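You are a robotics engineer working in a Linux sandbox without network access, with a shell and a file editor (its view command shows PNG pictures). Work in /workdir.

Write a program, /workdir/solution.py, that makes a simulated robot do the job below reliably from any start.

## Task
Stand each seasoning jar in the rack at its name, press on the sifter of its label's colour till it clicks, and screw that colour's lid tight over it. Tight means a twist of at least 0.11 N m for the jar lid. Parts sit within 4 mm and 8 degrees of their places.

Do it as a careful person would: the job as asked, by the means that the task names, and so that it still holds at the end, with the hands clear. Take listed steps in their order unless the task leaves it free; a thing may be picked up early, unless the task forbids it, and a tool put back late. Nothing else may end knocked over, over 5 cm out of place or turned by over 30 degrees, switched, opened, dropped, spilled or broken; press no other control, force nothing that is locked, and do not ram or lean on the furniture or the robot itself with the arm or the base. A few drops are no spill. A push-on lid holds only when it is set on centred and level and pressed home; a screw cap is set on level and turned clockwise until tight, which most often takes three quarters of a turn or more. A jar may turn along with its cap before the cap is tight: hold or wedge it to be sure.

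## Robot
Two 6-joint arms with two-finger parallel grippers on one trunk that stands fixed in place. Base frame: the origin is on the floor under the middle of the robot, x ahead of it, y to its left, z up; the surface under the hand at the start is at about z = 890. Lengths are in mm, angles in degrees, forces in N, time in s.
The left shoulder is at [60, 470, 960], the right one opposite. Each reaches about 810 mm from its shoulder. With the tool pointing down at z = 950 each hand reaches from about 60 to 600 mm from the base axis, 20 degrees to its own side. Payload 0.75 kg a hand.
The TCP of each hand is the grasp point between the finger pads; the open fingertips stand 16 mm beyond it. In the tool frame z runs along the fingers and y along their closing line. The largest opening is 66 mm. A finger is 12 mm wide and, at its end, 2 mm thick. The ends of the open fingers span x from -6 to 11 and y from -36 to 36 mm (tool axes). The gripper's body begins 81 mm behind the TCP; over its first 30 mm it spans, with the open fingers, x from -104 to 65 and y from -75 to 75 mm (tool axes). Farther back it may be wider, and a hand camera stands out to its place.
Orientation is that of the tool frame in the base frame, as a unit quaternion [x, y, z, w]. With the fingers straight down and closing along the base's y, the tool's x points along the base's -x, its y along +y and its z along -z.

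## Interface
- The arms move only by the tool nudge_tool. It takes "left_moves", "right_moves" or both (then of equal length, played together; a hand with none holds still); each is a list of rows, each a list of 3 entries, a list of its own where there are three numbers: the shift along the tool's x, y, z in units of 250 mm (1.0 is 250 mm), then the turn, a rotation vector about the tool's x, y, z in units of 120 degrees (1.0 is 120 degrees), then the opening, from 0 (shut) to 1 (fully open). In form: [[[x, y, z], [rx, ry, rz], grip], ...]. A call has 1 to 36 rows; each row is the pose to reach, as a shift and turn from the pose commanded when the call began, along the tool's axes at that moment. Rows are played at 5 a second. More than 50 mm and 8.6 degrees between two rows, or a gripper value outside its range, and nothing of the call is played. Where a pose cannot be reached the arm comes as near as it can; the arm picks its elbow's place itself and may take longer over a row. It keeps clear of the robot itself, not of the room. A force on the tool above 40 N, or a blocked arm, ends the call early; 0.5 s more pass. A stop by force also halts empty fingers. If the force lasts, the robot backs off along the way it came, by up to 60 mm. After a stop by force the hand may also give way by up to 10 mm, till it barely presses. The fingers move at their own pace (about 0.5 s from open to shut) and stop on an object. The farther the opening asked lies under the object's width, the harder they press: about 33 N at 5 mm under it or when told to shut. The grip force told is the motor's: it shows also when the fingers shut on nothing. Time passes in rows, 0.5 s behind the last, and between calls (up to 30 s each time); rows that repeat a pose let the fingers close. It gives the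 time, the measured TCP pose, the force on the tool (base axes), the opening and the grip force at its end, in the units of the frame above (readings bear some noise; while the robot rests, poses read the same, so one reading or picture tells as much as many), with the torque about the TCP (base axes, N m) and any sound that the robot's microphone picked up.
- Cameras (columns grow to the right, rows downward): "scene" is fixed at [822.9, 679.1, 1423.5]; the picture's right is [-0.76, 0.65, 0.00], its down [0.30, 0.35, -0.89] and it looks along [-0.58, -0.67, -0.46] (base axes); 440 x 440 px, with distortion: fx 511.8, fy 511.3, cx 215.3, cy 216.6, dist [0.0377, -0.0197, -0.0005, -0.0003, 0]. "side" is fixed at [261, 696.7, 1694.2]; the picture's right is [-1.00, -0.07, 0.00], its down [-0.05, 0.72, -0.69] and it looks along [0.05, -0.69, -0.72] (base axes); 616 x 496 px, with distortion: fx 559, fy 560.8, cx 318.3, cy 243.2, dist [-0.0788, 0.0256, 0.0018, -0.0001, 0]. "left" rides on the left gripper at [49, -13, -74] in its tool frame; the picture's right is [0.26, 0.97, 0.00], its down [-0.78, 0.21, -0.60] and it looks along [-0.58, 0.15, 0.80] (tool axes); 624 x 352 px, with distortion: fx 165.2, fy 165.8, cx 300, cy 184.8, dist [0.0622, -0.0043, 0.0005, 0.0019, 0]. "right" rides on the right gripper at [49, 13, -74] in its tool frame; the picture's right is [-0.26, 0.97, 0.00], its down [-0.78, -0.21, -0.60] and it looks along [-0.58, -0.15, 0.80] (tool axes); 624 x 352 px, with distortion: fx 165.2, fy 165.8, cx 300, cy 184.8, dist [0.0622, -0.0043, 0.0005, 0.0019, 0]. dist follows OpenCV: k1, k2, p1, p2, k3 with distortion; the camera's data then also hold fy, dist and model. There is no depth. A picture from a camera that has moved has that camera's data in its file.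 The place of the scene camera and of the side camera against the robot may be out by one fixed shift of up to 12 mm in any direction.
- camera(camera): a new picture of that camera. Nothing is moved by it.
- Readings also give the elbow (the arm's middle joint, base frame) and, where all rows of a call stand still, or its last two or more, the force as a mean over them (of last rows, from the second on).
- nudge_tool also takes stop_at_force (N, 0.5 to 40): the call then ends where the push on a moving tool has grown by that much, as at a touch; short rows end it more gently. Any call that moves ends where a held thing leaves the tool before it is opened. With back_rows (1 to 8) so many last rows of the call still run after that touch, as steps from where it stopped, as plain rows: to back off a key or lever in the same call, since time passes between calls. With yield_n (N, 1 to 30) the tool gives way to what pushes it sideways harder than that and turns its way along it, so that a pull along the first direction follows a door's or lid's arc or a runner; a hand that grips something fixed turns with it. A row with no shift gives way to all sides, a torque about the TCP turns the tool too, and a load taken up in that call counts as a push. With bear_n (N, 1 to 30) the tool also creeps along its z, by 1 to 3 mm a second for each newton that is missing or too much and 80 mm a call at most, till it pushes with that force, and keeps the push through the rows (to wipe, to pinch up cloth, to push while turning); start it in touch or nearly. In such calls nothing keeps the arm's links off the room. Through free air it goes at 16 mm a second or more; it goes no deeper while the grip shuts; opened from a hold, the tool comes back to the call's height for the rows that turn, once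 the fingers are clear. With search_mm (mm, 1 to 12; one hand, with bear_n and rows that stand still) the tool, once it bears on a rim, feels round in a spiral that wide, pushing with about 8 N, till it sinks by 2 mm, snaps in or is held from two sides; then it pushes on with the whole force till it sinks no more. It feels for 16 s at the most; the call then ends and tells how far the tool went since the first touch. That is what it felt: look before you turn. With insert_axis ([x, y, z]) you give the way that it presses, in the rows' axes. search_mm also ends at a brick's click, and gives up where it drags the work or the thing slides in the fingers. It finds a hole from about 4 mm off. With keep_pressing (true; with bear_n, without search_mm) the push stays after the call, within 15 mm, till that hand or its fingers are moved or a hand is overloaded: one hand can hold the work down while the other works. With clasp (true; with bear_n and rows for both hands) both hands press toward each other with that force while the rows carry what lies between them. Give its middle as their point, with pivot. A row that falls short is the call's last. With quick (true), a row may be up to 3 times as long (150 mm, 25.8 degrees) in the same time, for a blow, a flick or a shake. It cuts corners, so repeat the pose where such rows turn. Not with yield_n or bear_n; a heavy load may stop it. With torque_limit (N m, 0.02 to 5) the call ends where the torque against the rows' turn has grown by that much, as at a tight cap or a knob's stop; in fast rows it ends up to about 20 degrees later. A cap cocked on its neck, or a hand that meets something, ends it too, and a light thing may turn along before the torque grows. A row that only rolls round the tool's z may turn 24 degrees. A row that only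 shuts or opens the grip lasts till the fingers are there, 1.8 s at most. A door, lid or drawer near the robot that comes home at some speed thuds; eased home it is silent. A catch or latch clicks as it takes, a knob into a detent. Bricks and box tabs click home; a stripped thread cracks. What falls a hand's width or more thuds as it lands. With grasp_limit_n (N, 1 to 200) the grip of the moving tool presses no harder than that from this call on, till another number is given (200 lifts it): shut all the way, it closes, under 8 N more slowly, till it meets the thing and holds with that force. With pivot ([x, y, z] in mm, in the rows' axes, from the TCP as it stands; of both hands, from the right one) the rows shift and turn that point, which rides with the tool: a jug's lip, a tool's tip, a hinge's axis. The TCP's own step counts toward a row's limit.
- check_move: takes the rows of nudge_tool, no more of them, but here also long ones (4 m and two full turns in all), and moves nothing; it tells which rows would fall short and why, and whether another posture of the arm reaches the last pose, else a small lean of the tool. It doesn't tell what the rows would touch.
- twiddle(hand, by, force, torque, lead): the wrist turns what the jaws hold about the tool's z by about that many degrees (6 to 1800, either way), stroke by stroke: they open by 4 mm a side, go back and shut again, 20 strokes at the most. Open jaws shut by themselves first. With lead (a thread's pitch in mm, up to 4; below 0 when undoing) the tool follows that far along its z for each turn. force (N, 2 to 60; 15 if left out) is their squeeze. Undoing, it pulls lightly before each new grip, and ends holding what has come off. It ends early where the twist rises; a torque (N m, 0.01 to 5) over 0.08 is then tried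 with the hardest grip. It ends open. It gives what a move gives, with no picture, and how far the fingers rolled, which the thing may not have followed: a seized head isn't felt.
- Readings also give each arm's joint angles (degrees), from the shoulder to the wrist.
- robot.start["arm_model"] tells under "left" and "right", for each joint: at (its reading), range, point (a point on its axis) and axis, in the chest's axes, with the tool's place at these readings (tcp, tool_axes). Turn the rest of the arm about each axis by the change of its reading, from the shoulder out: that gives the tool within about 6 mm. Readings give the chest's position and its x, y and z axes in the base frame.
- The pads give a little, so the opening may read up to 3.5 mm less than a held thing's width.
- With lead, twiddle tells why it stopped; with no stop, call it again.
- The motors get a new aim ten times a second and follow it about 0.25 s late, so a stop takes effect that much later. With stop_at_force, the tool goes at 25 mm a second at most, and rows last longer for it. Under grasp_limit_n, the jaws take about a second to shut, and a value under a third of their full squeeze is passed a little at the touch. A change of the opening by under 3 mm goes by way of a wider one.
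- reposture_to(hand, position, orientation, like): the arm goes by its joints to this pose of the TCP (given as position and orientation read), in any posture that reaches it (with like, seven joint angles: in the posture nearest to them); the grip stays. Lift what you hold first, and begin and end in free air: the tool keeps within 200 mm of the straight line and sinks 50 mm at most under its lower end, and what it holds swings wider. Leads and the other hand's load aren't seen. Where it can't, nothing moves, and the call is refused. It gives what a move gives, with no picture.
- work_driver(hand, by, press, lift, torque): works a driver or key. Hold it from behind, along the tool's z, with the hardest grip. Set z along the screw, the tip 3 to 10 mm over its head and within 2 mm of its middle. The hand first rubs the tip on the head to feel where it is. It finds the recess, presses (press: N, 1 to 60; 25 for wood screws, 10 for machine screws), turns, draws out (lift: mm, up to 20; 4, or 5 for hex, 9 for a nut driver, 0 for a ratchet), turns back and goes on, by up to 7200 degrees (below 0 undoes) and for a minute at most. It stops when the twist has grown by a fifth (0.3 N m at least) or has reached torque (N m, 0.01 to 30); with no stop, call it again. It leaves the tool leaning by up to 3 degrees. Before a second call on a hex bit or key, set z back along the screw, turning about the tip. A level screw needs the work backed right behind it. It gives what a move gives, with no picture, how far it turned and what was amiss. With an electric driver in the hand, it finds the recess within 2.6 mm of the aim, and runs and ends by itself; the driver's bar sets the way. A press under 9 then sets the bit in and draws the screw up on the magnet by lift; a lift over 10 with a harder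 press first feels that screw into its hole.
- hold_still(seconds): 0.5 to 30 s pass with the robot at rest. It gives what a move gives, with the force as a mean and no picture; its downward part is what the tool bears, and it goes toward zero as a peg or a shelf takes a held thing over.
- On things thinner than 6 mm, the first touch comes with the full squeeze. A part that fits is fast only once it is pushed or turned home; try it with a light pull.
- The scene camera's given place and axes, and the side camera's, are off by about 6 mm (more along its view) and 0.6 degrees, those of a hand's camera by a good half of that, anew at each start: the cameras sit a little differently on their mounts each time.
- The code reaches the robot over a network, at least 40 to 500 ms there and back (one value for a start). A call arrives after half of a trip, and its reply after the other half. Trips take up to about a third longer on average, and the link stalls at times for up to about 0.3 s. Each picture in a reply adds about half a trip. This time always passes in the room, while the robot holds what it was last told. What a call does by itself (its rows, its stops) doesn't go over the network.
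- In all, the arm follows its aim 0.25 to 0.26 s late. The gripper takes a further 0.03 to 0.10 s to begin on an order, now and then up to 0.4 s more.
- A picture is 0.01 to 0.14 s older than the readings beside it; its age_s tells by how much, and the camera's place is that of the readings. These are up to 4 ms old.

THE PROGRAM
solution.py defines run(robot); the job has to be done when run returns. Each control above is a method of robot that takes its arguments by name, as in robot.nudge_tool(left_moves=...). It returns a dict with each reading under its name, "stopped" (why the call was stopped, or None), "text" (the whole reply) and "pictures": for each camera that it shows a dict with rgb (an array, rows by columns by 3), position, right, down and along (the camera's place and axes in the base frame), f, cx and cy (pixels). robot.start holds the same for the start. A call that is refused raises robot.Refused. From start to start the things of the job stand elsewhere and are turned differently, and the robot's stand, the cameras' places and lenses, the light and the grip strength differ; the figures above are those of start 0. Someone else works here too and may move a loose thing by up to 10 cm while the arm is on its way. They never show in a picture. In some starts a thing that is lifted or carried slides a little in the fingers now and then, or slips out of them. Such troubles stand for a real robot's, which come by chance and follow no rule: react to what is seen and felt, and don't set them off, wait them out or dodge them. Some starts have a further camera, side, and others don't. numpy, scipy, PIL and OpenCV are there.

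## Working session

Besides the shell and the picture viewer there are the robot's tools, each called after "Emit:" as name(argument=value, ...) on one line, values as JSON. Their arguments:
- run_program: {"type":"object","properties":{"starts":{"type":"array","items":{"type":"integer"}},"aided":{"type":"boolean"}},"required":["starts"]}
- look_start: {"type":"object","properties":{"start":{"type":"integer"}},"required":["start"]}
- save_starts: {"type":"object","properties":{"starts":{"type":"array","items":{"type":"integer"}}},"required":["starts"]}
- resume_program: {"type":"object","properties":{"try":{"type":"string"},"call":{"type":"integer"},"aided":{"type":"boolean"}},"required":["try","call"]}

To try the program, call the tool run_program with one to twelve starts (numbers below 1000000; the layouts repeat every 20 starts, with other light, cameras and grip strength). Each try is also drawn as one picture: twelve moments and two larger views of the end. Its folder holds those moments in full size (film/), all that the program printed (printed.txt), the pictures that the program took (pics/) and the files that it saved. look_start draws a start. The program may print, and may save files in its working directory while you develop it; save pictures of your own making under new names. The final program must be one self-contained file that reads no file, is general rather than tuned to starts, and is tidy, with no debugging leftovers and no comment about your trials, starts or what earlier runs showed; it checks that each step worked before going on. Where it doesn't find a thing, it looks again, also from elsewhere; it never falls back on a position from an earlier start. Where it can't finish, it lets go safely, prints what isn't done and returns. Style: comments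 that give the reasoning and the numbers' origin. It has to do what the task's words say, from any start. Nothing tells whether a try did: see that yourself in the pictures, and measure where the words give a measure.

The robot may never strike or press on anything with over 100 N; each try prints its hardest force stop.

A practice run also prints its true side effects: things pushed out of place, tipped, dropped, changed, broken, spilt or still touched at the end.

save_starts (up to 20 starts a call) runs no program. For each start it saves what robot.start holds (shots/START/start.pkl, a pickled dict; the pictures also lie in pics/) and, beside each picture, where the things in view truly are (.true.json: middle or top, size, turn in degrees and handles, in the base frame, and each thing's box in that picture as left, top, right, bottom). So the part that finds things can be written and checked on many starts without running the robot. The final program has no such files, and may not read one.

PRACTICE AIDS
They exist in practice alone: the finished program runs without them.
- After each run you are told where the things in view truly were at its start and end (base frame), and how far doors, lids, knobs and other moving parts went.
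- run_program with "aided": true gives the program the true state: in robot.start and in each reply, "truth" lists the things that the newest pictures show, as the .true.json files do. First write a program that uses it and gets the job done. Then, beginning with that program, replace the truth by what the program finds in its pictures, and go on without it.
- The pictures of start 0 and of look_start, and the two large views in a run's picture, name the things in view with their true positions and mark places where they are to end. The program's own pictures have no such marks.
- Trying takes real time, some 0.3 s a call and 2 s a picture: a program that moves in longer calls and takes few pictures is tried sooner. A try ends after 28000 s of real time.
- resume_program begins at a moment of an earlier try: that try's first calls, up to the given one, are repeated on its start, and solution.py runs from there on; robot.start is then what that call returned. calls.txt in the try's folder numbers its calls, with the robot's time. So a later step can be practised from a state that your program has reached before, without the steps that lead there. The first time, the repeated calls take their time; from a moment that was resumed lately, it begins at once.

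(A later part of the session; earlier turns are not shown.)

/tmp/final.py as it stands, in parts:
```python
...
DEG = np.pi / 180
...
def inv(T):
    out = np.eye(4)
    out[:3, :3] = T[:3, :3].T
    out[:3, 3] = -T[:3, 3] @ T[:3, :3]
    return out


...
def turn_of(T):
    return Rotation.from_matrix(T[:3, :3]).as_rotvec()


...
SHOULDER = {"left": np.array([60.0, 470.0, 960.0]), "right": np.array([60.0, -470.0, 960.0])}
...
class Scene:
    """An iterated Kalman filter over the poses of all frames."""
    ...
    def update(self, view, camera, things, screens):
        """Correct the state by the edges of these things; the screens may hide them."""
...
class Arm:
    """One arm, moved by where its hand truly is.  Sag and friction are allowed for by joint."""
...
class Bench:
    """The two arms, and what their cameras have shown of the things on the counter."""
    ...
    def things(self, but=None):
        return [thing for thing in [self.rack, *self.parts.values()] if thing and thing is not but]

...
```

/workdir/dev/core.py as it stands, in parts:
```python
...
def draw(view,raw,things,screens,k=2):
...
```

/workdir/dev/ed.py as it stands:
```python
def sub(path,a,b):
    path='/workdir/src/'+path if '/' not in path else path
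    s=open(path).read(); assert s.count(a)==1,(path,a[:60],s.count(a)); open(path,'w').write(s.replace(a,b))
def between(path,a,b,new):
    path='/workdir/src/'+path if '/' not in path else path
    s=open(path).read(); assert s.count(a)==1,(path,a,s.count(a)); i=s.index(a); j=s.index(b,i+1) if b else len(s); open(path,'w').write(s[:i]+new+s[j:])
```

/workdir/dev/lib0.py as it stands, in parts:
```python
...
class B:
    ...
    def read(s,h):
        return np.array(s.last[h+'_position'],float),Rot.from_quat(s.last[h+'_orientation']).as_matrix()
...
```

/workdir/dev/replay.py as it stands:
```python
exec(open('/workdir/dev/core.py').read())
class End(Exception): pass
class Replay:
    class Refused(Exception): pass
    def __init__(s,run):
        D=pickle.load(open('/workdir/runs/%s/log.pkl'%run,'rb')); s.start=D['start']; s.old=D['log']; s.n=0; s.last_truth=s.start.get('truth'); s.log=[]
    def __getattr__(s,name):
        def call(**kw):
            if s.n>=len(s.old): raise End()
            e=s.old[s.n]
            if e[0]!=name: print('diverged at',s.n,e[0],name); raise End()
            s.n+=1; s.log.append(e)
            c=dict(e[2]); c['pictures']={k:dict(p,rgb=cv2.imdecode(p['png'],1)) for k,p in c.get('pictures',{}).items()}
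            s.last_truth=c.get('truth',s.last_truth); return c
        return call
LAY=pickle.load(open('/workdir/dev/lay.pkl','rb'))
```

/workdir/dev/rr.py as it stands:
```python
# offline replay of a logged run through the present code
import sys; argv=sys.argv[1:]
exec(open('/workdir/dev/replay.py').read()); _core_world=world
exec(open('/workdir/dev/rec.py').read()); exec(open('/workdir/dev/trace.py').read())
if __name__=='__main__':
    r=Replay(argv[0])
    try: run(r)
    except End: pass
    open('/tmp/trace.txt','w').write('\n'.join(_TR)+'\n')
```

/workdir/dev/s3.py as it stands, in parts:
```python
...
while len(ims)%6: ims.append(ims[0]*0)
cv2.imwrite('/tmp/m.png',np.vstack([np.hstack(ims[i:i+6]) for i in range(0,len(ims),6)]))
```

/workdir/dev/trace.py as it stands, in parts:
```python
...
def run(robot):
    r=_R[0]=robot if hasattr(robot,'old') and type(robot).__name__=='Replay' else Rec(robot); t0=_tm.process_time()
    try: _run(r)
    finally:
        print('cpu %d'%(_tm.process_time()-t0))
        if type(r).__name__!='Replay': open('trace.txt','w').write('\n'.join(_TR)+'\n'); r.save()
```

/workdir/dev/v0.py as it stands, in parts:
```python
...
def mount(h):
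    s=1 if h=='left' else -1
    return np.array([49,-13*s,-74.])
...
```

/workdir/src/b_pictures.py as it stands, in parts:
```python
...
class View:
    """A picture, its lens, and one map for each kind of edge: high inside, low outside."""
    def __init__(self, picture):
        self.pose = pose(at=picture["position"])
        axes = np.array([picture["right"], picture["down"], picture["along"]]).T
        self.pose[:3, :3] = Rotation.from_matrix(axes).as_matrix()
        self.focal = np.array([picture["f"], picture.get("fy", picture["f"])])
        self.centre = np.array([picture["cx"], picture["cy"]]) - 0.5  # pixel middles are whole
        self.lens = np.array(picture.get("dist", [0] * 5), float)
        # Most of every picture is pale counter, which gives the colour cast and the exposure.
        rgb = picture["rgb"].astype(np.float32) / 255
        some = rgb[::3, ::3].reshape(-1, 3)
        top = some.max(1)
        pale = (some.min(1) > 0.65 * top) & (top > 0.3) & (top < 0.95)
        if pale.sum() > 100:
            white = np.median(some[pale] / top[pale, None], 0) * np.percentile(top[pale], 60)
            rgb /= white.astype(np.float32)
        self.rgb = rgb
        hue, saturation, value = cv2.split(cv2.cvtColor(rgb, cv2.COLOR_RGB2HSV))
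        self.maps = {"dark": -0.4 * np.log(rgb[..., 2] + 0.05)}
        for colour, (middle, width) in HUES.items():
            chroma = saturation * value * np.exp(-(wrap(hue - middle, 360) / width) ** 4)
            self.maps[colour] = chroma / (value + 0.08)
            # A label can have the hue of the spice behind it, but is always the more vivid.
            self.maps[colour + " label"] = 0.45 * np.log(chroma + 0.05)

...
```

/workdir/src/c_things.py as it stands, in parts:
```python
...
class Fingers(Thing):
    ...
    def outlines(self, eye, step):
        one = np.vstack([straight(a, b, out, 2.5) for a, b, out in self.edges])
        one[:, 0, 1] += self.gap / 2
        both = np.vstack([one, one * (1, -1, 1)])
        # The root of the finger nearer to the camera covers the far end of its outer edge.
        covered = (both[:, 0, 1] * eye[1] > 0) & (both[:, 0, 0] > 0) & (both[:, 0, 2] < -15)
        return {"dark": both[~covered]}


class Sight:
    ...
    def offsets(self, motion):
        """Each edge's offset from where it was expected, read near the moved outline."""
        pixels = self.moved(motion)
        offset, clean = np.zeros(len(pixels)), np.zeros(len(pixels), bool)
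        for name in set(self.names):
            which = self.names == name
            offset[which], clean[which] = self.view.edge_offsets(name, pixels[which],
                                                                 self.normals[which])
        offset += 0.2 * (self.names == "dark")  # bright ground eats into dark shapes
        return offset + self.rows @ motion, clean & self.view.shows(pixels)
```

Emit:
run_program(starts=[120,121,122,123,125,126], aided=true)

```text
start 120: the program ran to its end; ended at 1042 s after 617 calls; force stops 0; side effects: none; picture: runs/013_start120/film.png
truly, at the start (base frame, mm): seasoning rack middle [447.0, -4.0, 904.0], turned -89.0 degrees; chilli jar middle [443.0, 215.0, 929.0], turned 124.0 degrees; sesame jar middle [342.0, 308.0, 929.0], turned 76.0 degrees; seaweed jar middle [440.0, 344.0, 929.0], turned 161.0 degrees; sea salt jar middle [308.0, 219.0, 929.0], turned 67.0 degrees; jar sifter middle [344.0, -75.0, 896.0], turned -99.0 degrees; jar lid middle [351.0, -388.0, 904.0], turned 124.0 degrees; jar sifter middle [350.0, 134.0, 896.0], turned 35.0 degrees; jar lid middle [466.0, -209.0, 904.0], turned -31.0 degrees; jar sifter middle [327.0, -150.0, 896.0], turned 1.0 degrees; jar lid middle [342.0, -243.0, 904.0], turned 75.0 degrees; jar sifter middle [339.0, 0.0, 896.0], turned 7.0 degrees; jar lid middle [428.0, -314.0, 904.0], turned 103.0 degrees; cereal bowl middle [590.0, -180.0, 921.0], turned -90.0 degrees; kitchen scale tare button middle [554.0, -45.0, 909.0], slid to -0.0 (shut 0.0, open 2.0); teaspoon middle [520.0, 250.0, 897.0], turned -90.0 degrees
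truly, at the end (base frame, mm): seasoning rack middle [447.0, -4.0, 904.0], turned -89.0 degrees; chilli jar middle [454.0, 105.0, 939.0], turned 91.0 degrees; sesame jar middle [454.0, 33.0, 939.0], turned 91.0 degrees; seaweed jar middle [455.0, -40.0, 939.0], turned 92.0 degrees; sea salt jar middle [455.0, -113.0, 939.0], turned 0.0 degrees; jar sifter middle [454.0, 105.0, 976.0], turned -77.0 degrees; jar lid middle [454.0, 105.0, 972.0], turned -174.0 degrees; jar sifter middle [454.0, 33.0, 976.0], turned 38.0 degrees; jar lid middle [454.0, 33.0, 972.0], turned -11.0 degrees; jar sifter middle [455.0, -40.0, 976.0], turned -3.0 degrees; jar lid middle [455.0, -40.0, 972.0], turned 66.0 degrees; jar sifter middle [455.0, -113.0, 976.0], turned -15.0 degrees; jar lid middle [455.0, -113.0, 972.0], turned 116.0 degrees; mug middle [580.0, -380.0, 937.0], turned 110.0 degrees; teaspoon middle [520.0, 250.0, 897.0], turned -90.0 degrees; kettle switch middle [613.0, 213.0, 928.0], turned to 0.0 degrees (shut 0.0, open 14.0)
truly, parts that move: kitchen scale tare button slides from 0 (shut) to 2 (open) mm: -0 at the start, -0 to -0 on the way, -0 at the end; kettle switch turns from 0 (shut) to 14 (open) degrees: 0 at the start, 0 to 0 on the way, 0 at the end; kettle lid turns from 0 (shut) to 82 (open) degrees: -0 at the start, -0 to -0 on the way, -0 at the end
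54 rack_jar blue: the blue jar has been moved
152 rack_jar red: the red jar is not where it was thought to be
cpu 44
wall {'nudge_tool': array([ 455.  , 1255.32, 3103.  ]), 'camera': array([162.  , 204.83,   0.  ])}

start 121: the program ran to its end; ended at 905 s after 575 calls; force stops 0; side effects: none; picture: runs/013_start121/film.png
truly, at the start (base frame, mm): seasoning rack middle [500.0, 16.0, 904.0], turned -93.0 degrees; chilli jar middle [426.0, 238.0, 929.0], turned -58.0 degrees; sesame jar middle [428.0, 328.0, 929.0], turned 49.0 degrees; seaweed jar middle [508.0, 306.0, 929.0], turned -27.0 degrees; sea salt jar middle [349.0, 187.0, 929.0], turned 156.0 degrees; jar sifter middle [370.0, -15.0, 896.0], turned 119.0 degrees; jar lid middle [518.0, -352.0, 904.0], turned -10.0 degrees; jar sifter middle [336.0, 114.0, 896.0], turned -90.0 degrees; jar lid middle [448.0, -232.0, 904.0], turned -119.0 degrees; jar sifter middle [335.0, -166.0, 896.0], turned 110.0 degrees; jar lid middle [407.0, -147.0, 904.0], turned -84.0 degrees; jar sifter middle [395.0, 71.0, 896.0], turned -136.0 degrees; jar lid middle [529.0, -188.0, 904.0], turned 154.0 degrees; teaspoon middle [570.0, 250.0, 897.0], turned -90.0 degrees; kitchen scale tare button middle [604.0, -45.0, 909.0], slid to -0.0 (shut 0.0, open 2.0); cereal bowl middle [640.0, -180.0, 921.0], turned -90.0 degrees
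truly, at the end (base frame, mm): seasoning rack middle [500.0, 15.0, 904.0], turned -93.0 degrees; chilli jar middle [426.0, 238.0, 929.0], turned -58.0 degrees; sesame jar middle [510.0, 52.0, 939.0], turned -4.0 degrees; seaweed jar middle [506.0, -21.0, 939.0], turned -92.0 degrees; sea salt jar middle [502.0, -93.0, 939.0], turned 88.0 degrees; jar sifter middle [370.0, -15.0, 896.0], turned 119.0 degrees; jar lid middle [518.0, -352.0, 904.0], turned -10.0 degrees; jar sifter middle [510.0, 52.0, 976.0], turned -85.0 degrees; jar lid middle [510.0, 52.0, 972.0], turned -93.0 degrees; jar sifter middle [506.0, -21.0, 976.0], turned 104.0 degrees; jar lid middle [506.0, -21.0, 972.0], turned -85.0 degrees; jar sifter middle [502.0, -93.0, 976.0], turned -153.0 degrees; jar lid middle [502.0, -93.0, 972.0], turned 165.0 degrees; teaspoon middle [570.0, 250.0, 897.0], turned -90.0 degrees; mug middle [630.0, -380.0, 937.0], turned 110.0 degrees; cereal bowl middle [640.0, -180.0, 921.0], turned -90.0 degrees
truly, parts that move: kitchen scale tare button slides from 0 (shut) to 2 (open) mm: -0 at the start, -0 to -0 on the way, -0 at the end; kettle switch turns from 0 (shut) to 14 (open) degrees: 0 at the start, 0 to 0 on the way, 0 at the end; kettle lid turns from 0 (shut) to 82 (open) degrees: -0 at the start, -0 to -0 on the way, -0 at the end; cutlery drawer slides from 0 (shut) to 420 (open) mm: 0 at the start, 0 to 0 on the way, 0 at the end
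54 rack_jar blue: the blue jar has been moved
237 rack_jar red: the red jar is not where it was thought to be
242 rack_jar red: the red jar is not where it was thought to be
247 rack_jar red: the red jar is not where it was thought to be
252 rack_jar red: the red jar is not where it was thought to be
257 rack_jar red: the red jar is not where it was thought to be
Not done: the red jar is not in the rack; any later step on it is left out.
cpu 35
wall {'nudge_tool': array([ 424.  , 1128.24, 2568.  ]), 'camera': array([151.  , 191.07,   0.  ])}

start 122: the program ran to its end; ended at 944 s after 661 calls; force stops 4, the hardest at 42 N; side effects: none; picture: runs/013_start122/film.png
truly, at the start (base frame, mm): seasoning rack middle [425.0, 107.0, 904.0], turned -94.0 degrees; chilli jar middle [442.0, 314.0, 929.0], turned 29.0 degrees; sesame jar middle [327.0, 404.0, 929.0], turned -127.0 degrees; seaweed jar middle [513.0, 417.0, 929.0], turned -164.0 degrees; sea salt jar middle [323.0, 333.0, 929.0], turned -92.0 degrees; jar sifter middle [338.0, 68.0, 896.0], turned 88.0 degrees; jar lid middle [342.0, -216.0, 904.0], turned 57.0 degrees; jar sifter middle [321.0, 137.0, 896.0], turned -128.0 degrees; jar lid middle [474.0, -111.0, 904.0], turned -72.0 degrees; jar sifter middle [293.0, -70.0, 896.0], turned -68.0 degrees; jar lid middle [375.0, -101.0, 904.0], turned 88.0 degrees; jar sifter middle [324.0, 5.0, 896.0], turned -167.0 degrees; jar lid middle [367.0, -328.0, 904.0], turned -157.0 degrees; kitchen scale tare button middle [554.0, 5.0, 909.0], slid to -0.0 (shut 0.0, open 2.0); cereal bowl middle [590.0, -130.0, 921.0], turned -90.0 degrees; teaspoon middle [520.0, 300.0, 897.0], turned -90.0 degrees
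truly, at the end (base frame, mm): seasoning rack middle [425.0, 107.0, 904.0], turned -94.0 degrees; chilli jar middle [439.0, 214.0, 939.0], turned -4.0 degrees; sesame jar middle [436.0, 142.0, 939.0], turned 175.0 degrees; seaweed jar middle [430.0, 71.0, 939.0], turned 176.0 degrees; sea salt jar middle [260.0, 186.0, 912.0], turned -44.0 degrees; jar sifter middle [341.0, 232.0, 896.0], turned 87.0 degrees; jar lid middle [342.0, -216.0, 904.0], turned 57.0 degrees; jar sifter middle [321.0, 137.0, 896.0], turned -128.0 degrees; jar lid middle [474.0, -111.0, 904.0], turned -72.0 degrees; jar sifter middle [430.0, 71.0, 976.0], turned -45.0 degrees; jar lid middle [430.0, 71.0, 972.0], turned 103.0 degrees; jar sifter middle [324.0, 5.0, 896.0], turned -167.0 degrees; jar lid middle [367.0, -328.0, 904.0], turned -157.0 degrees; teaspoon middle [520.0, 300.0, 897.0], turned -90.0 degrees; mug middle [580.0, -330.0, 937.0], turned 110.0 degrees; kettle switch middle [613.0, 263.0, 928.0], turned to 0.0 degrees (shut 0.0, open 14.0)
truly, parts that move: kitchen scale tare button slides from 0 (shut) to 2 (open) mm: -0 at the start, -0 to -0 on the way, -0 at the end; kettle switch turns from 0 (shut) to 14 (open) degrees: 0 at the start, 0 to 0 on the way, 0 at the end; kettle lid turns from 0 (shut) to 82 (open) degrees: -0 at the start, -0 to -0 on the way, -0 at the end
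41 rack_jar blue: the fingers missed the blue jar
54 rack_jar blue: the fingers missed the blue jar
68 rack_jar blue: the blue jar left the fingers
108 rack_jar blue: it was not found
148 rack_jar blue: it was not found
Not done: the blue jar is not in the rack; any later step on it is left out.
157 rack_jar green: the fingers missed the green jar
166 rack_jar green: the fingers missed the green jar
211 rack_jar yellow: the yellow jar is not where it was thought to be
218 rack_jar yellow: the yellow jar is not where it was thought to be
225 rack_jar yellow: the yellow jar is not where it was thought to be
230 rack_jar yellow: the yellow jar is not where it was thought to be
248 rack_jar yellow: the yellow jar left the fingers
Not done: the yellow jar is not in the rack; any later step on it is left out.
335 rack_jar red: the seasoning rack is not where it was thought to be
351 rack_jar red: the red jar has been moved
503 press_sifter red: the red sifter does not click
525 press_sifter red: the left arm was stopped: stopped in row 1 (left hand): the force on the tool passed its limit at 40 N (the readings are from after the stop); the commanded pose is now the measured one
534 press_sifter red: the left arm was stopped: stopped in row 2 (left hand): the force on the tool passed its limit at 40 N (the readings are from after the stop); the commanded pose is now the measured one
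542 press_sifter red: the left arm was stopped: stopped in row 2 (left hand): the force on the tool passed its limit at 40 N (the readings are from after the stop); the commanded pose is now the measured one
548 press_sifter red: the left arm was stopped: stopped in row 3 (left hand): the force on the tool passed its limit at 42 N (the readings are from after the stop); the commanded pose is now the measured one
Not done: the red jar has no sifter; any later step on it is left out.
cpu 129
wall {'nudge_tool': array([ 470.  , 1004.91, 2517.  ]), 'camera': array([191. , 224.5,   0. ])}

start 123: the program ran to its end; ended at 1051 s after 657 calls; force stops 0; side effects: none; picture: runs/013_start123/film.png
truly, at the start (base frame, mm): seasoning rack middle [457.0, -38.0, 904.0], turned -90.0 degrees; chilli jar middle [446.0, 195.0, 929.0], turned -54.0 degrees; sesame jar middle [382.0, 301.0, 929.0], turned 111.0 degrees; seaweed jar middle [463.0, 311.0, 929.0], turned 119.0 degrees; sea salt jar middle [348.0, 174.0, 929.0], turned -117.0 degrees; jar sifter middle [370.0, -80.0, 896.0], turned -92.0 degrees; jar lid middle [477.0, -452.0, 904.0], turned -146.0 degrees; jar sifter middle [364.0, 80.0, 896.0], turned -115.0 degrees; jar lid middle [501.0, -237.0, 904.0], turned 34.0 degrees; jar sifter middle [353.0, -146.0, 896.0], turned -79.0 degrees; jar lid middle [408.0, -235.0, 904.0], turned 110.0 degrees; jar sifter middle [352.0, -8.0, 896.0], turned 171.0 degrees; jar lid middle [412.0, -339.0, 904.0], turned 147.0 degrees; teaspoon middle [570.0, 200.0, 897.0], turned -90.0 degrees; kitchen scale tare button middle [604.0, -95.0, 909.0], slid to -0.0 (shut 0.0, open 2.0); cereal bowl middle [640.0, -230.0, 921.0], turned -90.0 degrees
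truly, at the end (base frame, mm): seasoning rack middle [457.0, -38.0, 904.0], turned -90.0 degrees; chilli jar middle [464.0, 70.0, 939.0], turned -89.0 degrees; sesame jar middle [464.0, -3.0, 939.0], turned 91.0 degrees; seaweed jar middle [465.0, -75.0, 939.0], turned 91.0 degrees; sea salt jar middle [466.0, -147.0, 939.0], turned -90.0 degrees; jar sifter middle [464.0, 70.0, 976.0], turned -79.0 degrees; jar lid middle [464.0, 70.0, 972.0], turned -95.0 degrees; jar sifter middle [464.0, -3.0, 976.0], turned -123.0 degrees; jar lid middle [464.0, -3.0, 972.0], turned 54.0 degrees; jar sifter middle [465.0, -75.0, 976.0], turned -77.0 degrees; jar lid middle [465.0, -75.0, 972.0], turned 120.0 degrees; jar sifter middle [466.0, -147.0, 976.0], turned 156.0 degrees; jar lid middle [466.0, -147.0, 972.0], turned 167.0 degrees; mug middle [630.0, -430.0, 937.0], turned 110.0 degrees; teaspoon middle [570.0, 200.0, 897.0], turned -90.0 degrees; cereal bowl middle [640.0, -230.0, 921.0], turned -90.0 degrees
truly, parts that move: kitchen scale tare button slides from 0 (shut) to 2 (open) mm: -0 at the start, -0 to -0 on the way, -0 at the end; kettle switch turns from 0 (shut) to 14 (open) degrees: 0 at the start, 0 to 0 on the way, 0 at the end; kettle lid turns from 0 (shut) to 82 (open) degrees: -0 at the start, -0 to -0 on the way, -0 at the end
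cpu 37
wall {'nudge_tool': array([ 497.  , 1258.19, 3170.  ]), 'camera': array([160. , 205.4,   0. ])}

start 125: the program ran to its end; ended at 1239 s after 702 calls; force stops 0; side effects: none; picture: runs/013_start125/film.png
truly, at the start (base frame, mm): seasoning rack middle [547.0, 55.0, 904.0], turned -88.0 degrees; chilli jar middle [492.0, 309.0, 929.0], turned 21.0 degrees; sesame jar middle [415.0, 383.0, 929.0], turned 132.0 degrees; seaweed jar middle [536.0, 402.0, 929.0], turned 37.0 degrees; sea salt jar middle [407.0, 248.0, 929.0], turned -171.0 degrees; jar sifter middle [404.0, 20.0, 896.0], turned -157.0 degrees; jar lid middle [414.0, -299.0, 904.0], turned -156.0 degrees; jar sifter middle [416.0, 172.0, 896.0], turned -60.0 degrees; jar lid middle [563.0, -144.0, 904.0], turned -12.0 degrees; jar sifter middle [462.0, -40.0, 896.0], turned -174.0 degrees; jar lid middle [451.0, -161.0, 904.0], turned 142.0 degrees; jar sifter middle [400.0, 114.0, 896.0], turned 90.0 degrees; jar lid middle [562.0, -292.0, 904.0], turned 91.0 degrees; cereal bowl middle [690.0, -130.0, 921.0], turned -90.0 degrees; kitchen scale tare button middle [654.0, 5.0, 909.0], slid to -0.0 (shut 0.0, open 2.0); mug middle [680.0, -330.0, 937.0], turned 110.0 degrees
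truly, at the end (base frame, mm): seasoning rack middle [547.0, 55.0, 904.0], turned -88.0 degrees; chilli jar middle [551.0, 164.0, 939.0], turned 2.0 degrees; sesame jar middle [554.0, 92.0, 939.0], turned 92.0 degrees; seaweed jar middle [557.0, 20.0, 939.0], turned 0.0 degrees; sea salt jar middle [559.0, -52.0, 939.0], turned 179.0 degrees; jar sifter middle [551.0, 164.0, 976.0], turned -136.0 degrees; jar lid middle [551.0, 164.0, 972.0], turned -111.0 degrees; jar sifter middle [554.0, 92.0, 976.0], turned -58.0 degrees; jar lid middle [554.0, 92.0, 972.0], turned 17.0 degrees; jar sifter middle [557.0, 20.0, 976.0], turned 138.0 degrees; jar lid middle [557.0, 20.0, 972.0], turned 146.0 degrees; jar sifter middle [559.0, -52.0, 976.0], turned 69.0 degrees; jar lid middle [559.0, -52.0, 972.0], turned 109.0 degrees; teaspoon middle [620.0, 300.0, 897.0], turned -90.0 degrees; mug middle [680.0, -330.0, 937.0], turned 110.0 degrees
truly, parts that move: kitchen scale tare button slides from 0 (shut) to 2 (open) mm: -0 at the start, -0 to -0 on the way, -0 at the end; kettle switch turns from 0 (shut) to 14 (open) degrees: 0 at the start, 0 to 0 on the way, 0 at the end; kettle lid turns from 0 (shut) to 82 (open) degrees: -0 at the start, -0 to -0 on the way, -0 at the end
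cpu 44
wall {'nudge_tool': array([ 530.  , 1429.75, 3323.  ]), 'camera': array([172.  , 229.97,   0.  ])}

start 126: the program ran to its end; ended at 1922 s after 1293 calls; force stops 0; side effects: none; picture: runs/013_start126/film.png
truly, at the start (base frame, mm): seasoning rack middle [445.0, 9.0, 904.0], turned 88.0 degrees; chilli jar middle [425.0, 240.0, 929.0], turned -89.0 degrees; sesame jar middle [302.0, 360.0, 929.0], turned 113.0 degrees; seaweed jar middle [415.0, 316.0, 929.0], turned -83.0 degrees; sea salt jar middle [322.0, 242.0, 929.0], turned 139.0 degrees; jar sifter middle [286.0, -15.0, 896.0], turned 57.0 degrees; jar lid middle [337.0, -324.0, 904.0], turned -179.0 degrees; jar sifter middle [317.0, 154.0, 896.0], turned -75.0 degrees; jar lid middle [432.0, -220.0, 904.0], turned 21.0 degrees; jar sifter middle [352.0, -70.0, 896.0], turned -116.0 degrees; jar lid middle [300.0, -176.0, 904.0], turned 157.0 degrees; jar sifter middle [353.0, 51.0, 896.0], turned -180.0 degrees; jar lid middle [424.0, -341.0, 904.0], turned 67.0 degrees; kitchen scale tare button middle [554.0, -45.0, 909.0], slid to -0.0 (shut 0.0, open 2.0); cereal bowl middle [590.0, -180.0, 921.0], turned -90.0 degrees; teaspoon middle [520.0, 250.0, 897.0], turned -90.0 degrees
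truly, at the end (base frame, mm): seasoning rack middle [445.0, 9.0, 904.0], turned 88.0 degrees; chilli jar middle [433.0, -99.0, 939.0], turned -91.0 degrees; sesame jar middle [347.0, 151.0, 912.0], turned 30.0 degrees; seaweed jar middle [438.0, 46.0, 939.0], turned -93.0 degrees; sea salt jar middle [441.0, 118.0, 939.0], turned 178.0 degrees; jar sifter middle [433.0, -99.0, 976.0], turned 36.0 degrees; jar lid middle [433.0, -99.0, 972.0], turned -166.0 degrees; jar sifter middle [329.0, 183.0, 912.0], turned -150.0 degrees; jar lid middle [432.0, -220.0, 904.0], turned 21.0 degrees; jar sifter middle [438.0, 46.0, 976.0], turned -114.0 degrees; jar lid middle [438.0, 46.0, 972.0], turned 160.0 degrees; jar sifter middle [441.0, 118.0, 976.0], turned -164.0 degrees; jar lid middle [441.0, 118.0, 972.0], turned 127.0 degrees; mug middle [580.0, -380.0, 937.0], turned 110.0 degrees; teaspoon middle [520.0, 250.0, 897.0], turned -90.0 degrees; kettle switch middle [613.0, 212.0, 928.0], turned to 0.0 degrees (shut 0.0, open 14.0)
truly, parts that move: kitchen scale tare button slides from 0 (shut) to 2 (open) mm: -0 at the start, -0 to -0 on the way, -0 at the end; kettle switch turns from 0 (shut) to 14 (open) degrees: 0 at the start, 0 to 0 on the way, 0 at the end; kettle lid turns from 0 (shut) to 82 (open) degrees: -0 at the start, -0 to -0 on the way, -0 at the end; cutlery drawer slides from 0 (shut) to 420 (open) mm: 0 at the start, 0 to 0 on the way, 0 at the end
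259 rack_jar yellow: the yellow jar does not go into its pocket
494 press_sifter yellow: the yellow sifter is not where it was thought to be
534 press_sifter yellow: the fingers missed the yellow sifter
641 press_sifter yellow: the yellow sifter does not click
655 press_sifter yellow: the yellow sifter is not where it was thought to be
679 press_sifter yellow: the yellow sifter is not where it was thought to be
Not done: the yellow jar has no sifter; any later step on it is left out.
802 press_sifter green: the green sifter does not click
939 press_sifter green: the green sifter does not click
cpu 79
wall {'nudge_tool': array([ 981.  , 2440.68, 4823.  ]), 'camera': array([312.  , 407.56,   0.  ])}
```

```bash
cd /workdir; head -c 9000 runs/013_start122/trace.txt | sed -n '1,75p' | cut -c1-190
```

```text
3 look l sR9/10 gL9/10 rS9/5
5 look l sR9/3 yL10/10 rJ7/6
7 look l sR9/4 gL10/10 yL9/10 gS10/10 bS9/7
9 look l sR5/7 gL10/1 rS10/10 gS10/10 bS9/10 yS8/10 bJ8/10
11 look l sR6/3 rS10/5 yS9/9 bJ4/10 yJ7/10
13 look l sR8/9 rS10/7 rJ5/10 yS9/5 yJ8/10
15 look l sR9/6
17 look l gJ8/10
20 look r sR9/10 gL9/4 rS10/3 yL10/10
22 look r sR9/3 yL10/10
24 look r sR9/10 rS9/10 yL10/5 bS10/6 yS10/10
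26 look r gL10/10 rS10/6 yL10/10 gS9/10 bS10/10 yS10/10 bL9/10 rL9/10
28 look r gS10/10 bL10/10 rL10/9
30 look r gL9/10 yL10/5 bL9/10 rL9/6
32 look r yL9/10
34 look r 
34 ===== rack_jar blue time 52.8
34 plan left lean 25 turn 90 spot None
34 -- pick left blue jar 
37 look l sR7/3 rJ6/8 yS8/6 bJ7/10 yJ8/6 gJ5/10
37    at (327.4 328.1 890.0 y-2.3 t0.0) e-t [ 4.4 -4.9  0. ] z929.0 y-92.0 t0 pinch [ -0.    3.9 113.7]
37 settle 0.7 stretch 320
39 look l sR5/3 rJ4/5 bJ9/10 yJ9/8 gJ8/5
39    at (327.4 327.8 890.0 y-2.0 t0.0) e-t [ 4.4 -5.2  0. ] z929.0 y-92.0 t0 pinch [ 0.2  2.  69.5]
40 settle 0.7 stretch 290
41 shut 28.6 31.3
41 !!TROUBLE rack_jar the fingers missed the blue jar
43 ===== rack_jar blue time 65.9
43 -- look_at  
45 look l sR6/1 yS9/10 bJ0/10 yJ7/10
45 -- look_at  
47 look l sR6/6 bJ5/10 yJ4/8
47 plan left lean 25 turn -180 spot None
47 -- pick left blue jar 
49 look l sR6/5 rJ5/8 yS10/1 gJ5/10
49    at (320.6 336.2 890.0 y85.0 t0.0) e-t [ 6.6 -3.8  0. ] z929.0 y-94.0 t0 pinch [ -0.3  -0.5 118.2]
49 settle 0.7 stretch 320
51 look l sR5/6 rJ6/4 bJ7/10 yJ4/3 gJ7/8
51    at (319.1 334.3 890.0 y86.0 t0.0) e-t [ 5.1 -5.7  0. ] z929.0 y-94.0 t0 pinch [ 2.2 -2.4 71.5]
53 settle 0.4 stretch 290
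54 shut 0.2 24.3
54 !!TROUBLE rack_jar the fingers missed the blue jar
56 ===== rack_jar blue time 86.4
56 -- look_at  
58 look l sR7/1 yS9/10 bJ0/10 yJ6/10
58 plan left lean 30 turn 0 spot None
58 -- pick left blue jar 
60 look l sR7/4 rJ6/2 bJ9/10 yJ2/1
60    at (305.5 353.8 890.0 y-2.0 t0.0) e-t [ 6.5 -4.2  0. ] z929.0 y-91.0 t0 pinch [ -1.7  -4.1 113.1]
60 settle 0.9 stretch 304
62 look l sR6/2 bJ9/10
62    at (305.9 354.4 890.0 y-1.8 t0.0) e-t [ 6.9 -3.6  0. ] z929.0 y-91.0 t0 pinch [ 0.8 -2.7 68.7]
64 settle 0.8 stretch 271
65 shut 35.4 31.2
67 look l sR7/3 rJ6/2 bJ9/10 | (304.4 351.7 907.4 y1.9 t1.1) e-t [ 8.  -2.9 -1.6] z948.0 y-87.0 t0
67 -- line_up left   seasoning rack
68 * None stopped in row 25 (left hand): the held thing left the tool; the commanded pose is now the measured one gap 0.0
68 !!TROUBLE rack_jar the blue jar left the fingers
68 -- lose blue jar
69 ===== rack_jar blue time 106.4
69 -- look_at  
71 look l sR9/7 gL9/6 rS9/10 gS10/10 bS9/10 yS10/2 bJ2/7
71 -- look_at  
73 look l sR8/8 gL9/6 rS9/8 yL9/10 bS9/2 yS9/7 bJ0/8
73 -- look_at  
75 look l sR9/5 gL9/10 rS9/10 bS8/8 yS8/9 bJ1/7
77 look l sR9/8 gL8/10 rS9/4 bS9/2 bJ1/7
79 look l sR9/3 yL10/10 rJ6/7
81 look l sR10/4 gL10/7 yL10/10 gS10/10 bS9/10
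83 look l sR6/5 gL10/2 rS10/10 gS10/10 bS8/10 yS8/10 bJ0/7
85 look l sR7/2 rS10/6 yS9/10 yJ6/10
87 look l sR8/6 rS10/7 rJ5/10 yS9/5
89 look l sR9/4 gJ6/10
91 look l gJ8/10
94 look r sR9/7 gL9/7 rS10/2 yL9/10 bL8/2
```

```bash
cd /workdir; awk '$1>=44 && $1<=62' runs/013_start121/trace.txt | cut -c1-170; echo; awk '$1>=230 && $1<=247' runs/013_start121/trace.txt | cut -c1-170
```

```text
44 look l sR7/4 rS9/8 bJ9/10 yL10/6 | (331.4 -64.0 902.8 y-62.5 t0.7) e-t [ 0.2 -0.4 -2.2] z944.0 y117.0 t0
44 settle 0.2 stretch 552
46 look l sR7/3 rS9/10 gL8/1 bJ9/10 yL8/8 | (331.3 -62.8 887.9 y-62.6 t0.8) e-t [ 0.1 -0.3 -3.1] z930.0 y117.0 t0
46 -- release left   
50 look l sR8/5 rS9/7 gL9/8 gS10/7 bJ7/10 yL10/10
50 plan right lean 25 turn 0 spot None
50 -- pick right blue jar 
53 look r sR6/8 bS10/10 gL7/7 bJ0/10 bL10/5
54 look r sR6/8 rS10/10 bS10/10 gL9/5 bJ9/10 bL10/5
54    at (359.5 -102.5 890.0 y51.6 t0.0) e-t [ 0.5 -0.5  0. ] z929.0 y141.0 t0 pinch [ 14.8  47.3 114.5]
54 !!TROUBLE rack_jar the blue jar has been moved
54 ===== rack_jar blue time 88.5
54 plan right lean 25 turn 90 spot None
54 -- pick right blue jar 
56 look r sR6/8 rS10/6 bS10/10 gL8/8 bJ8/10 bL8/6
56    at (358.7 -101.9 890.0 y51.1 t0.0) e-t [-0.3  0.1  0. ] z929.0 y141.0 t0 pinch [ -1.6   1.7 113.4]
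56 settle 0.5 stretch 462
58 look r sR5/7 rS10/3 bS10/7 gL7/10 bJ8/10 bL8/4
58    at (358.7 -101.9 890.0 y51.2 t0.0) e-t [-0.3  0.1  0. ] z929.0 y141.0 t0 pinch [-0.5  0.9 69. ]
58 settle 0.6 stretch 442
59 shut 36.2 25.4
61 look r sR6/6 bS10/1 gL7/10 bJ8/10 bL8/5 | (357.6 -103.2 903.2 y51.0 t1.4) e-t [ 0.5 -0.2 -0.8] z943.0 y141.0 t1
61 -- line_up right   seasoning rack

230 look l sR9/3 gL10/7 gS10/4 yJ8/10 | (509.1 51.6 900.1 y-2.7 t0.2) e-t [0.3 0.6 0.1] z939.0 y-3.0 t0
230 -- release left seasoning rack  
234 look l sR9/3 gL9/10 gS10/7 yJ8/10 gJ1/5
234    placed [-36.5   8.   10. ] (509.8 51.6 900.0 y-93.2 t0.0) e-t [ 0.8  0.6 -0. ] z939.0 y-3.0 t0
234 ===== rack_jar red time 282.6
234 plan left lean 25 turn 90 spot None
234 -- pick left red jar 
236 look l sR6/5 bS10/5
237 look l sR6/5 bS10/5
237 !!TROUBLE rack_jar the red jar is not where it was thought to be
237 ===== rack_jar red time 286.1
237 -- look_at  
239 look l sR7/2 rS10/10 bS10/10 rJ7/10 yS7/10
239 plan left lean 25 turn 90 spot None
239 -- pick left red jar 
241 look l sR6/5 bS10/5
242 look l sR6/5 bS10/5 yJ9/1
242 !!TROUBLE rack_jar the red jar is not where it was thought to be
242 ===== rack_jar red time 290.4
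242 -- look_at  
244 look l sR7/2 rS10/10 bS10/10 rJ6/10 yS7/10
244 plan left lean 25 turn 90 spot None
244 -- pick left red jar 
246 look l sR5/5 bS10/6
247 look l sR6/5 bS9/6
247 !!TROUBLE rack_jar the red jar is not where it was thought to be
247 ===== rack_jar red time 294.7
247 -- look_at  
```

```bash
cd /workdir; cat > dev/ov2.py <<'E'
# replay a run and draw overlays at the given call numbers: ov2.py run n1,n2,...
__name__='x'
exec(open('/workdir/dev/rr.py').read())
want=[int(a) for a in argv[1].split(',')]; ims=[]
_pic=Arm.picture
def pic(s): s.view=_pic(s); return s.view
Arm.picture=pic
_look=Bench.look
def look(s,a):
    _look(s,a); n=len(r.log)
    if n in want:
        raw=np.clip(a.view.rgb*200,0,255).astype(np.uint8)
        im=draw(a.view,raw,[t for t in s.things() if t.shown]+[a.fingers],s.things()+[a.fingers],2)
        cv2.putText(im,str(n),(5,40),0,1.2,(0,255,255),3); ims.append(im)
        d=inv(a.mount)@a.camera.local
        print(n,'fingers seen %.2f'%a.fingers.seen,'mount',(a.camera.local[:3,3]-a.mount[:3,3]).round(1),(turn_of(d)/DEG).round(2),'joint err',(a.joints.error/DEG).round(1))
    if n>=max(want): raise End()
Bench.look=look
r=Replay(argv[0])
try: run(r)
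except End: pass
if len(argv)>2:
    x0,y0,x1,y1=[2*int(a) for a in argv[2].split(',')]; ims=[i[y0:y1,x0:x1] for i in ims]
nc=2 if ims[0].shape[1]>520 else 3
while len(ims)%nc: ims.append(ims[0]*0)
M=np.vstack([np.hstack(ims[i:i+nc]) for i in range(0,len(ims),nc)])
if M.shape[1]>1700: M=cv2.resize(M,None,fx=1700/M.shape[1],fy=1700/M.shape[1],interpolation=cv2.INTER_AREA)
cv2.imwrite('/tmp/m.png',M)
E
python3 dev/ov2.py 013_start122 3,5,39,67 100,0,520,300
```

```text
3 fingers seen 0.68 mount [ 2.6 -6.6  0.4] [ 0.   -0.01  0.24] joint err [ 0.2 -0.7 -0.4 -1.7  0.8 -0.5]
5 fingers seen 0.72 mount [ 2.6 -6.6  0.4] [-0.   -0.03  0.29] joint err [ 0.2 -0.6 -0.6 -1.7  1.  -0.5]
39 fingers seen 0.52 mount [ 2.6 -5.6 -0.8] [ 0.28 -0.52  0.69] joint err [ 0.9 -0.1  0.4 -2.6 -0.4 -0.4]
41 rack_jar blue: the fingers missed the blue jar
54 rack_jar blue: the fingers missed the blue jar
67 fingers seen 0.56 mount [ 2.3 -5.6 -1.2] [ 0.52 -0.44  0.8 ] joint err [ 0.5  0.5  0.3 -2.6 -1.1 -0.5]
cpu 13
```

View /tmp/m.png

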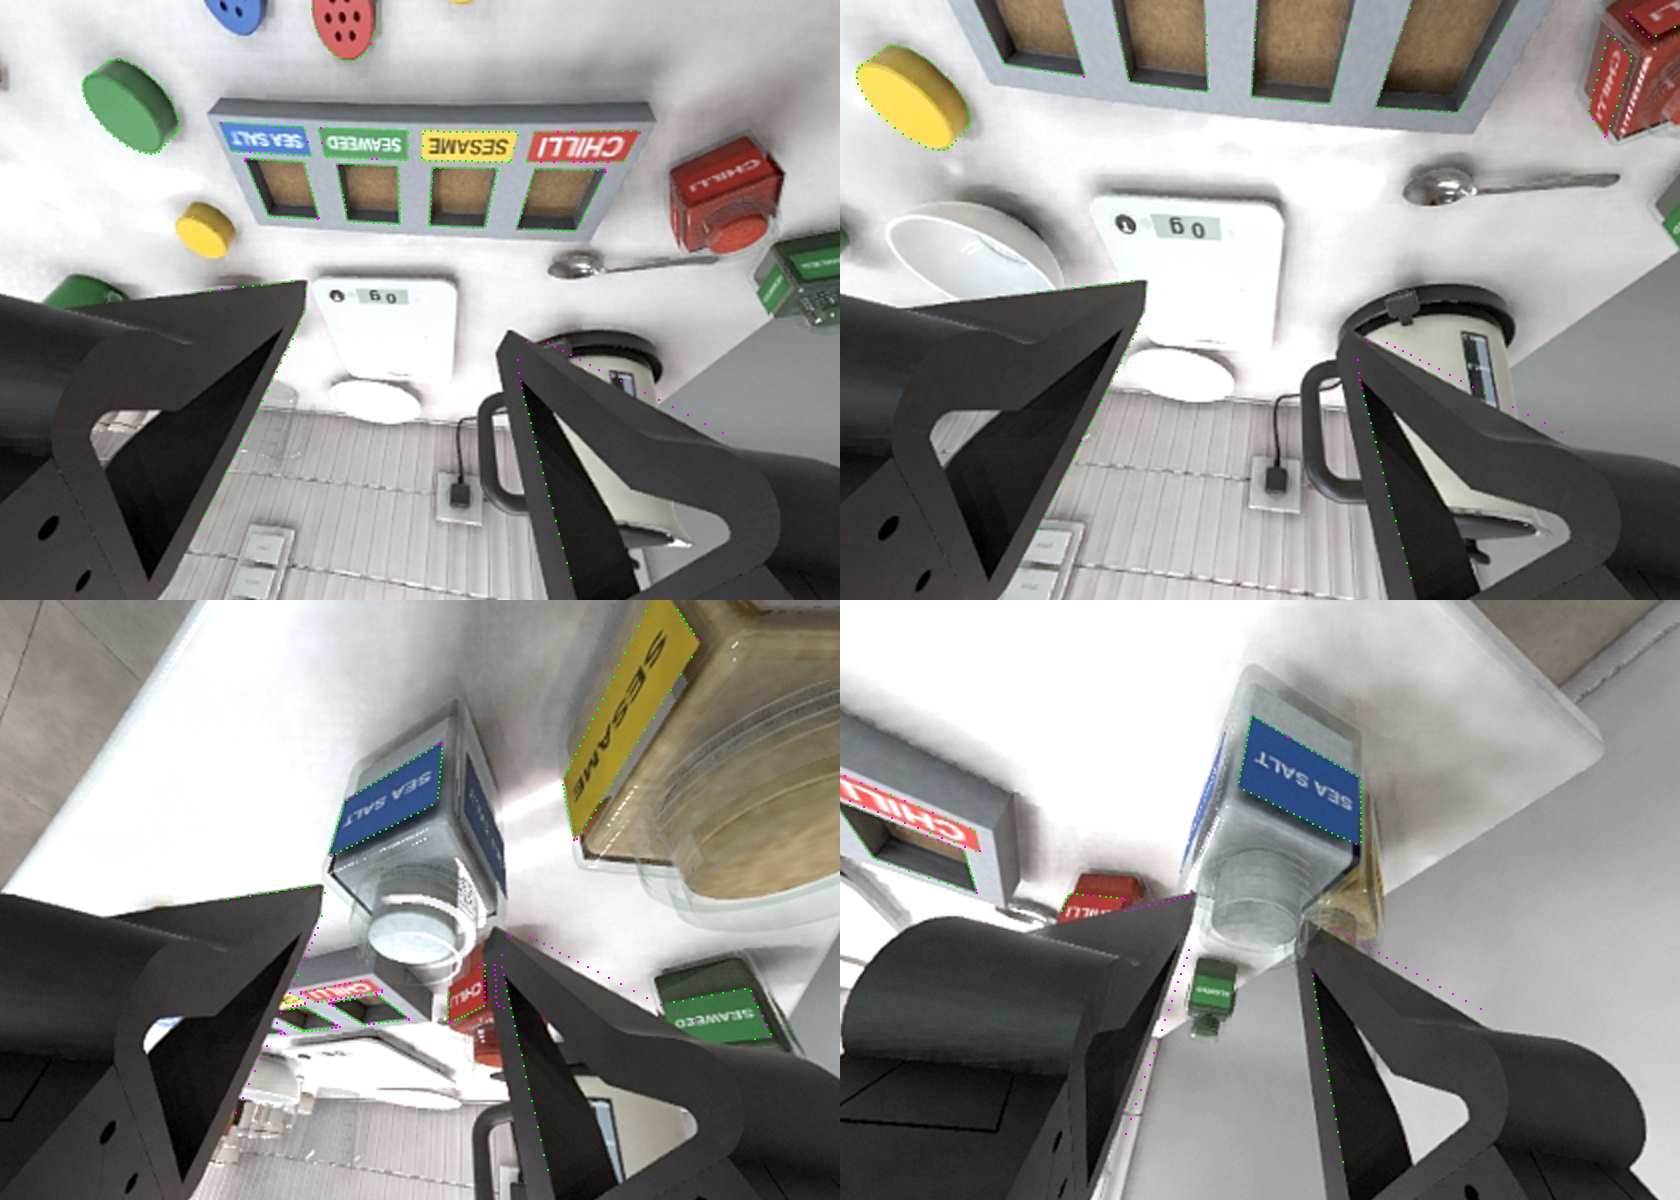

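```bash
cd /workdir; python3 - <<'E'
exec(open('/workdir/dev/ed.py').read())
sub('b_pictures.py','''        self.maps = {"dark": -0.4 * np.log(rgb[..., 2] + 0.05)}
''','''        # The fingers have dark edges within them too, so their map is flat below a grey.
        self.maps = {"dark": -0.4 * np.log(rgb[..., 2] + 0.05), "black": -np.clip(value, 0.35, 0.75)}
''')
sub('c_things.py','return {"dark": both[~covered]}','return {"black": both[~covered]}')
sub('c_things.py','''offset += 0.2 * (self.names == "dark")''','''offset += 0.2 * np.isin(self.names, ("dark", "black"))''')
E
cat > dev/fg.py <<'E'
exec(open('/workdir/dev/replay.py').read())
for run in sorted(glob.glob('/workdir/runs/01[2-9]_*')):
    r=Replay(run.split('/')[-1]); out=''
    for side in SHOULDER:
        pics=[r.start['pictures'][side]]+[dict(e[2]['pictures'][side],rgb=cv2.imdecode(e[2]['pictures'][side]['png'],1)) for e in r.old[:34] if e[0]=='camera' and side in e[2]['pictures']]
        R=[]
        for p in pics:
            sc=Scene(); a=Arm(r,side,sc); v=View(p); sc.update(v,a.camera,[a.fingers],[]); R.append(np.append(a.camera.local[:3,3]-a.mount[:3,3],a.fingers.seen))
        R=np.array(R); m=np.median(R,0); dev=np.linalg.norm(R[:,:3]-m[:3],axis=1)
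        out+=' %s %s seen %.2f bad %s'%(side[0],m[:3].round(1),m[3],[(i,round(float(dev[i]),1),round(float(R[i,3]),2)) for i in range(len(R)) if dev[i]>1 or R[i,3]<.7])
    print(run[-8:],out)
E
python3 dev/fg.py
```

```text
start100  l [ 1.8  0.1 -5.9] seen 0.93 bad [] r [2.6 2.4 2.6] seen 0.89 bad []
start101  l [1.7 1.8 0.3] seen 0.92 bad [] r [ 3.1 -1.5 -1.3] seen 0.93 bad []
start102  l [ 4.8 -0.3 -3.5] seen 0.94 bad [] r [ 0.3 -2.9 -0.2] seen 0.97 bad []
start103  l [-0.2 -0.2 -5.4] seen 0.89 bad [] r [-0.2  1.  -1.6] seen 0.90 bad []
start104  l [1.7 2.3 0.7] seen 0.93 bad [] r [-1.4  1.2  1. ] seen 0.94 bad []
start105  l [-1.2  2.4 -0.9] seen 0.85 bad [] r [ 1.7 -0.7 -2.3] seen 0.96 bad []
start120  l [3.  2.  0.4] seen 0.90 bad [] r [ 0.8 -0.5  8.6] seen 0.92 bad []
start121  l [-1.5  2.4  2.9] seen 0.89 bad [] r [-1.2  4.   8.1] seen 0.90 bad []
start122  l [  7.8  -5.  -11. ] seen 0.83 bad [] r [-2.2 -0.8  0.9] seen 0.96 bad []
start123  l [ 2.9 -0.4 -3.1] seen 0.86 bad [] r [ 5.2 -0.3 -6. ] seen 0.92 bad []
start125  l [ 1.  -1.4 -3.8] seen 0.92 bad [] r [-1.3 -1.7  4.3] seen 0.93 bad []
start126  l [ 1.5 -3.  -0.5] seen 0.94 bad [] r [ 2.3  1.1 -2. ] seen 0.93 bad []
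```

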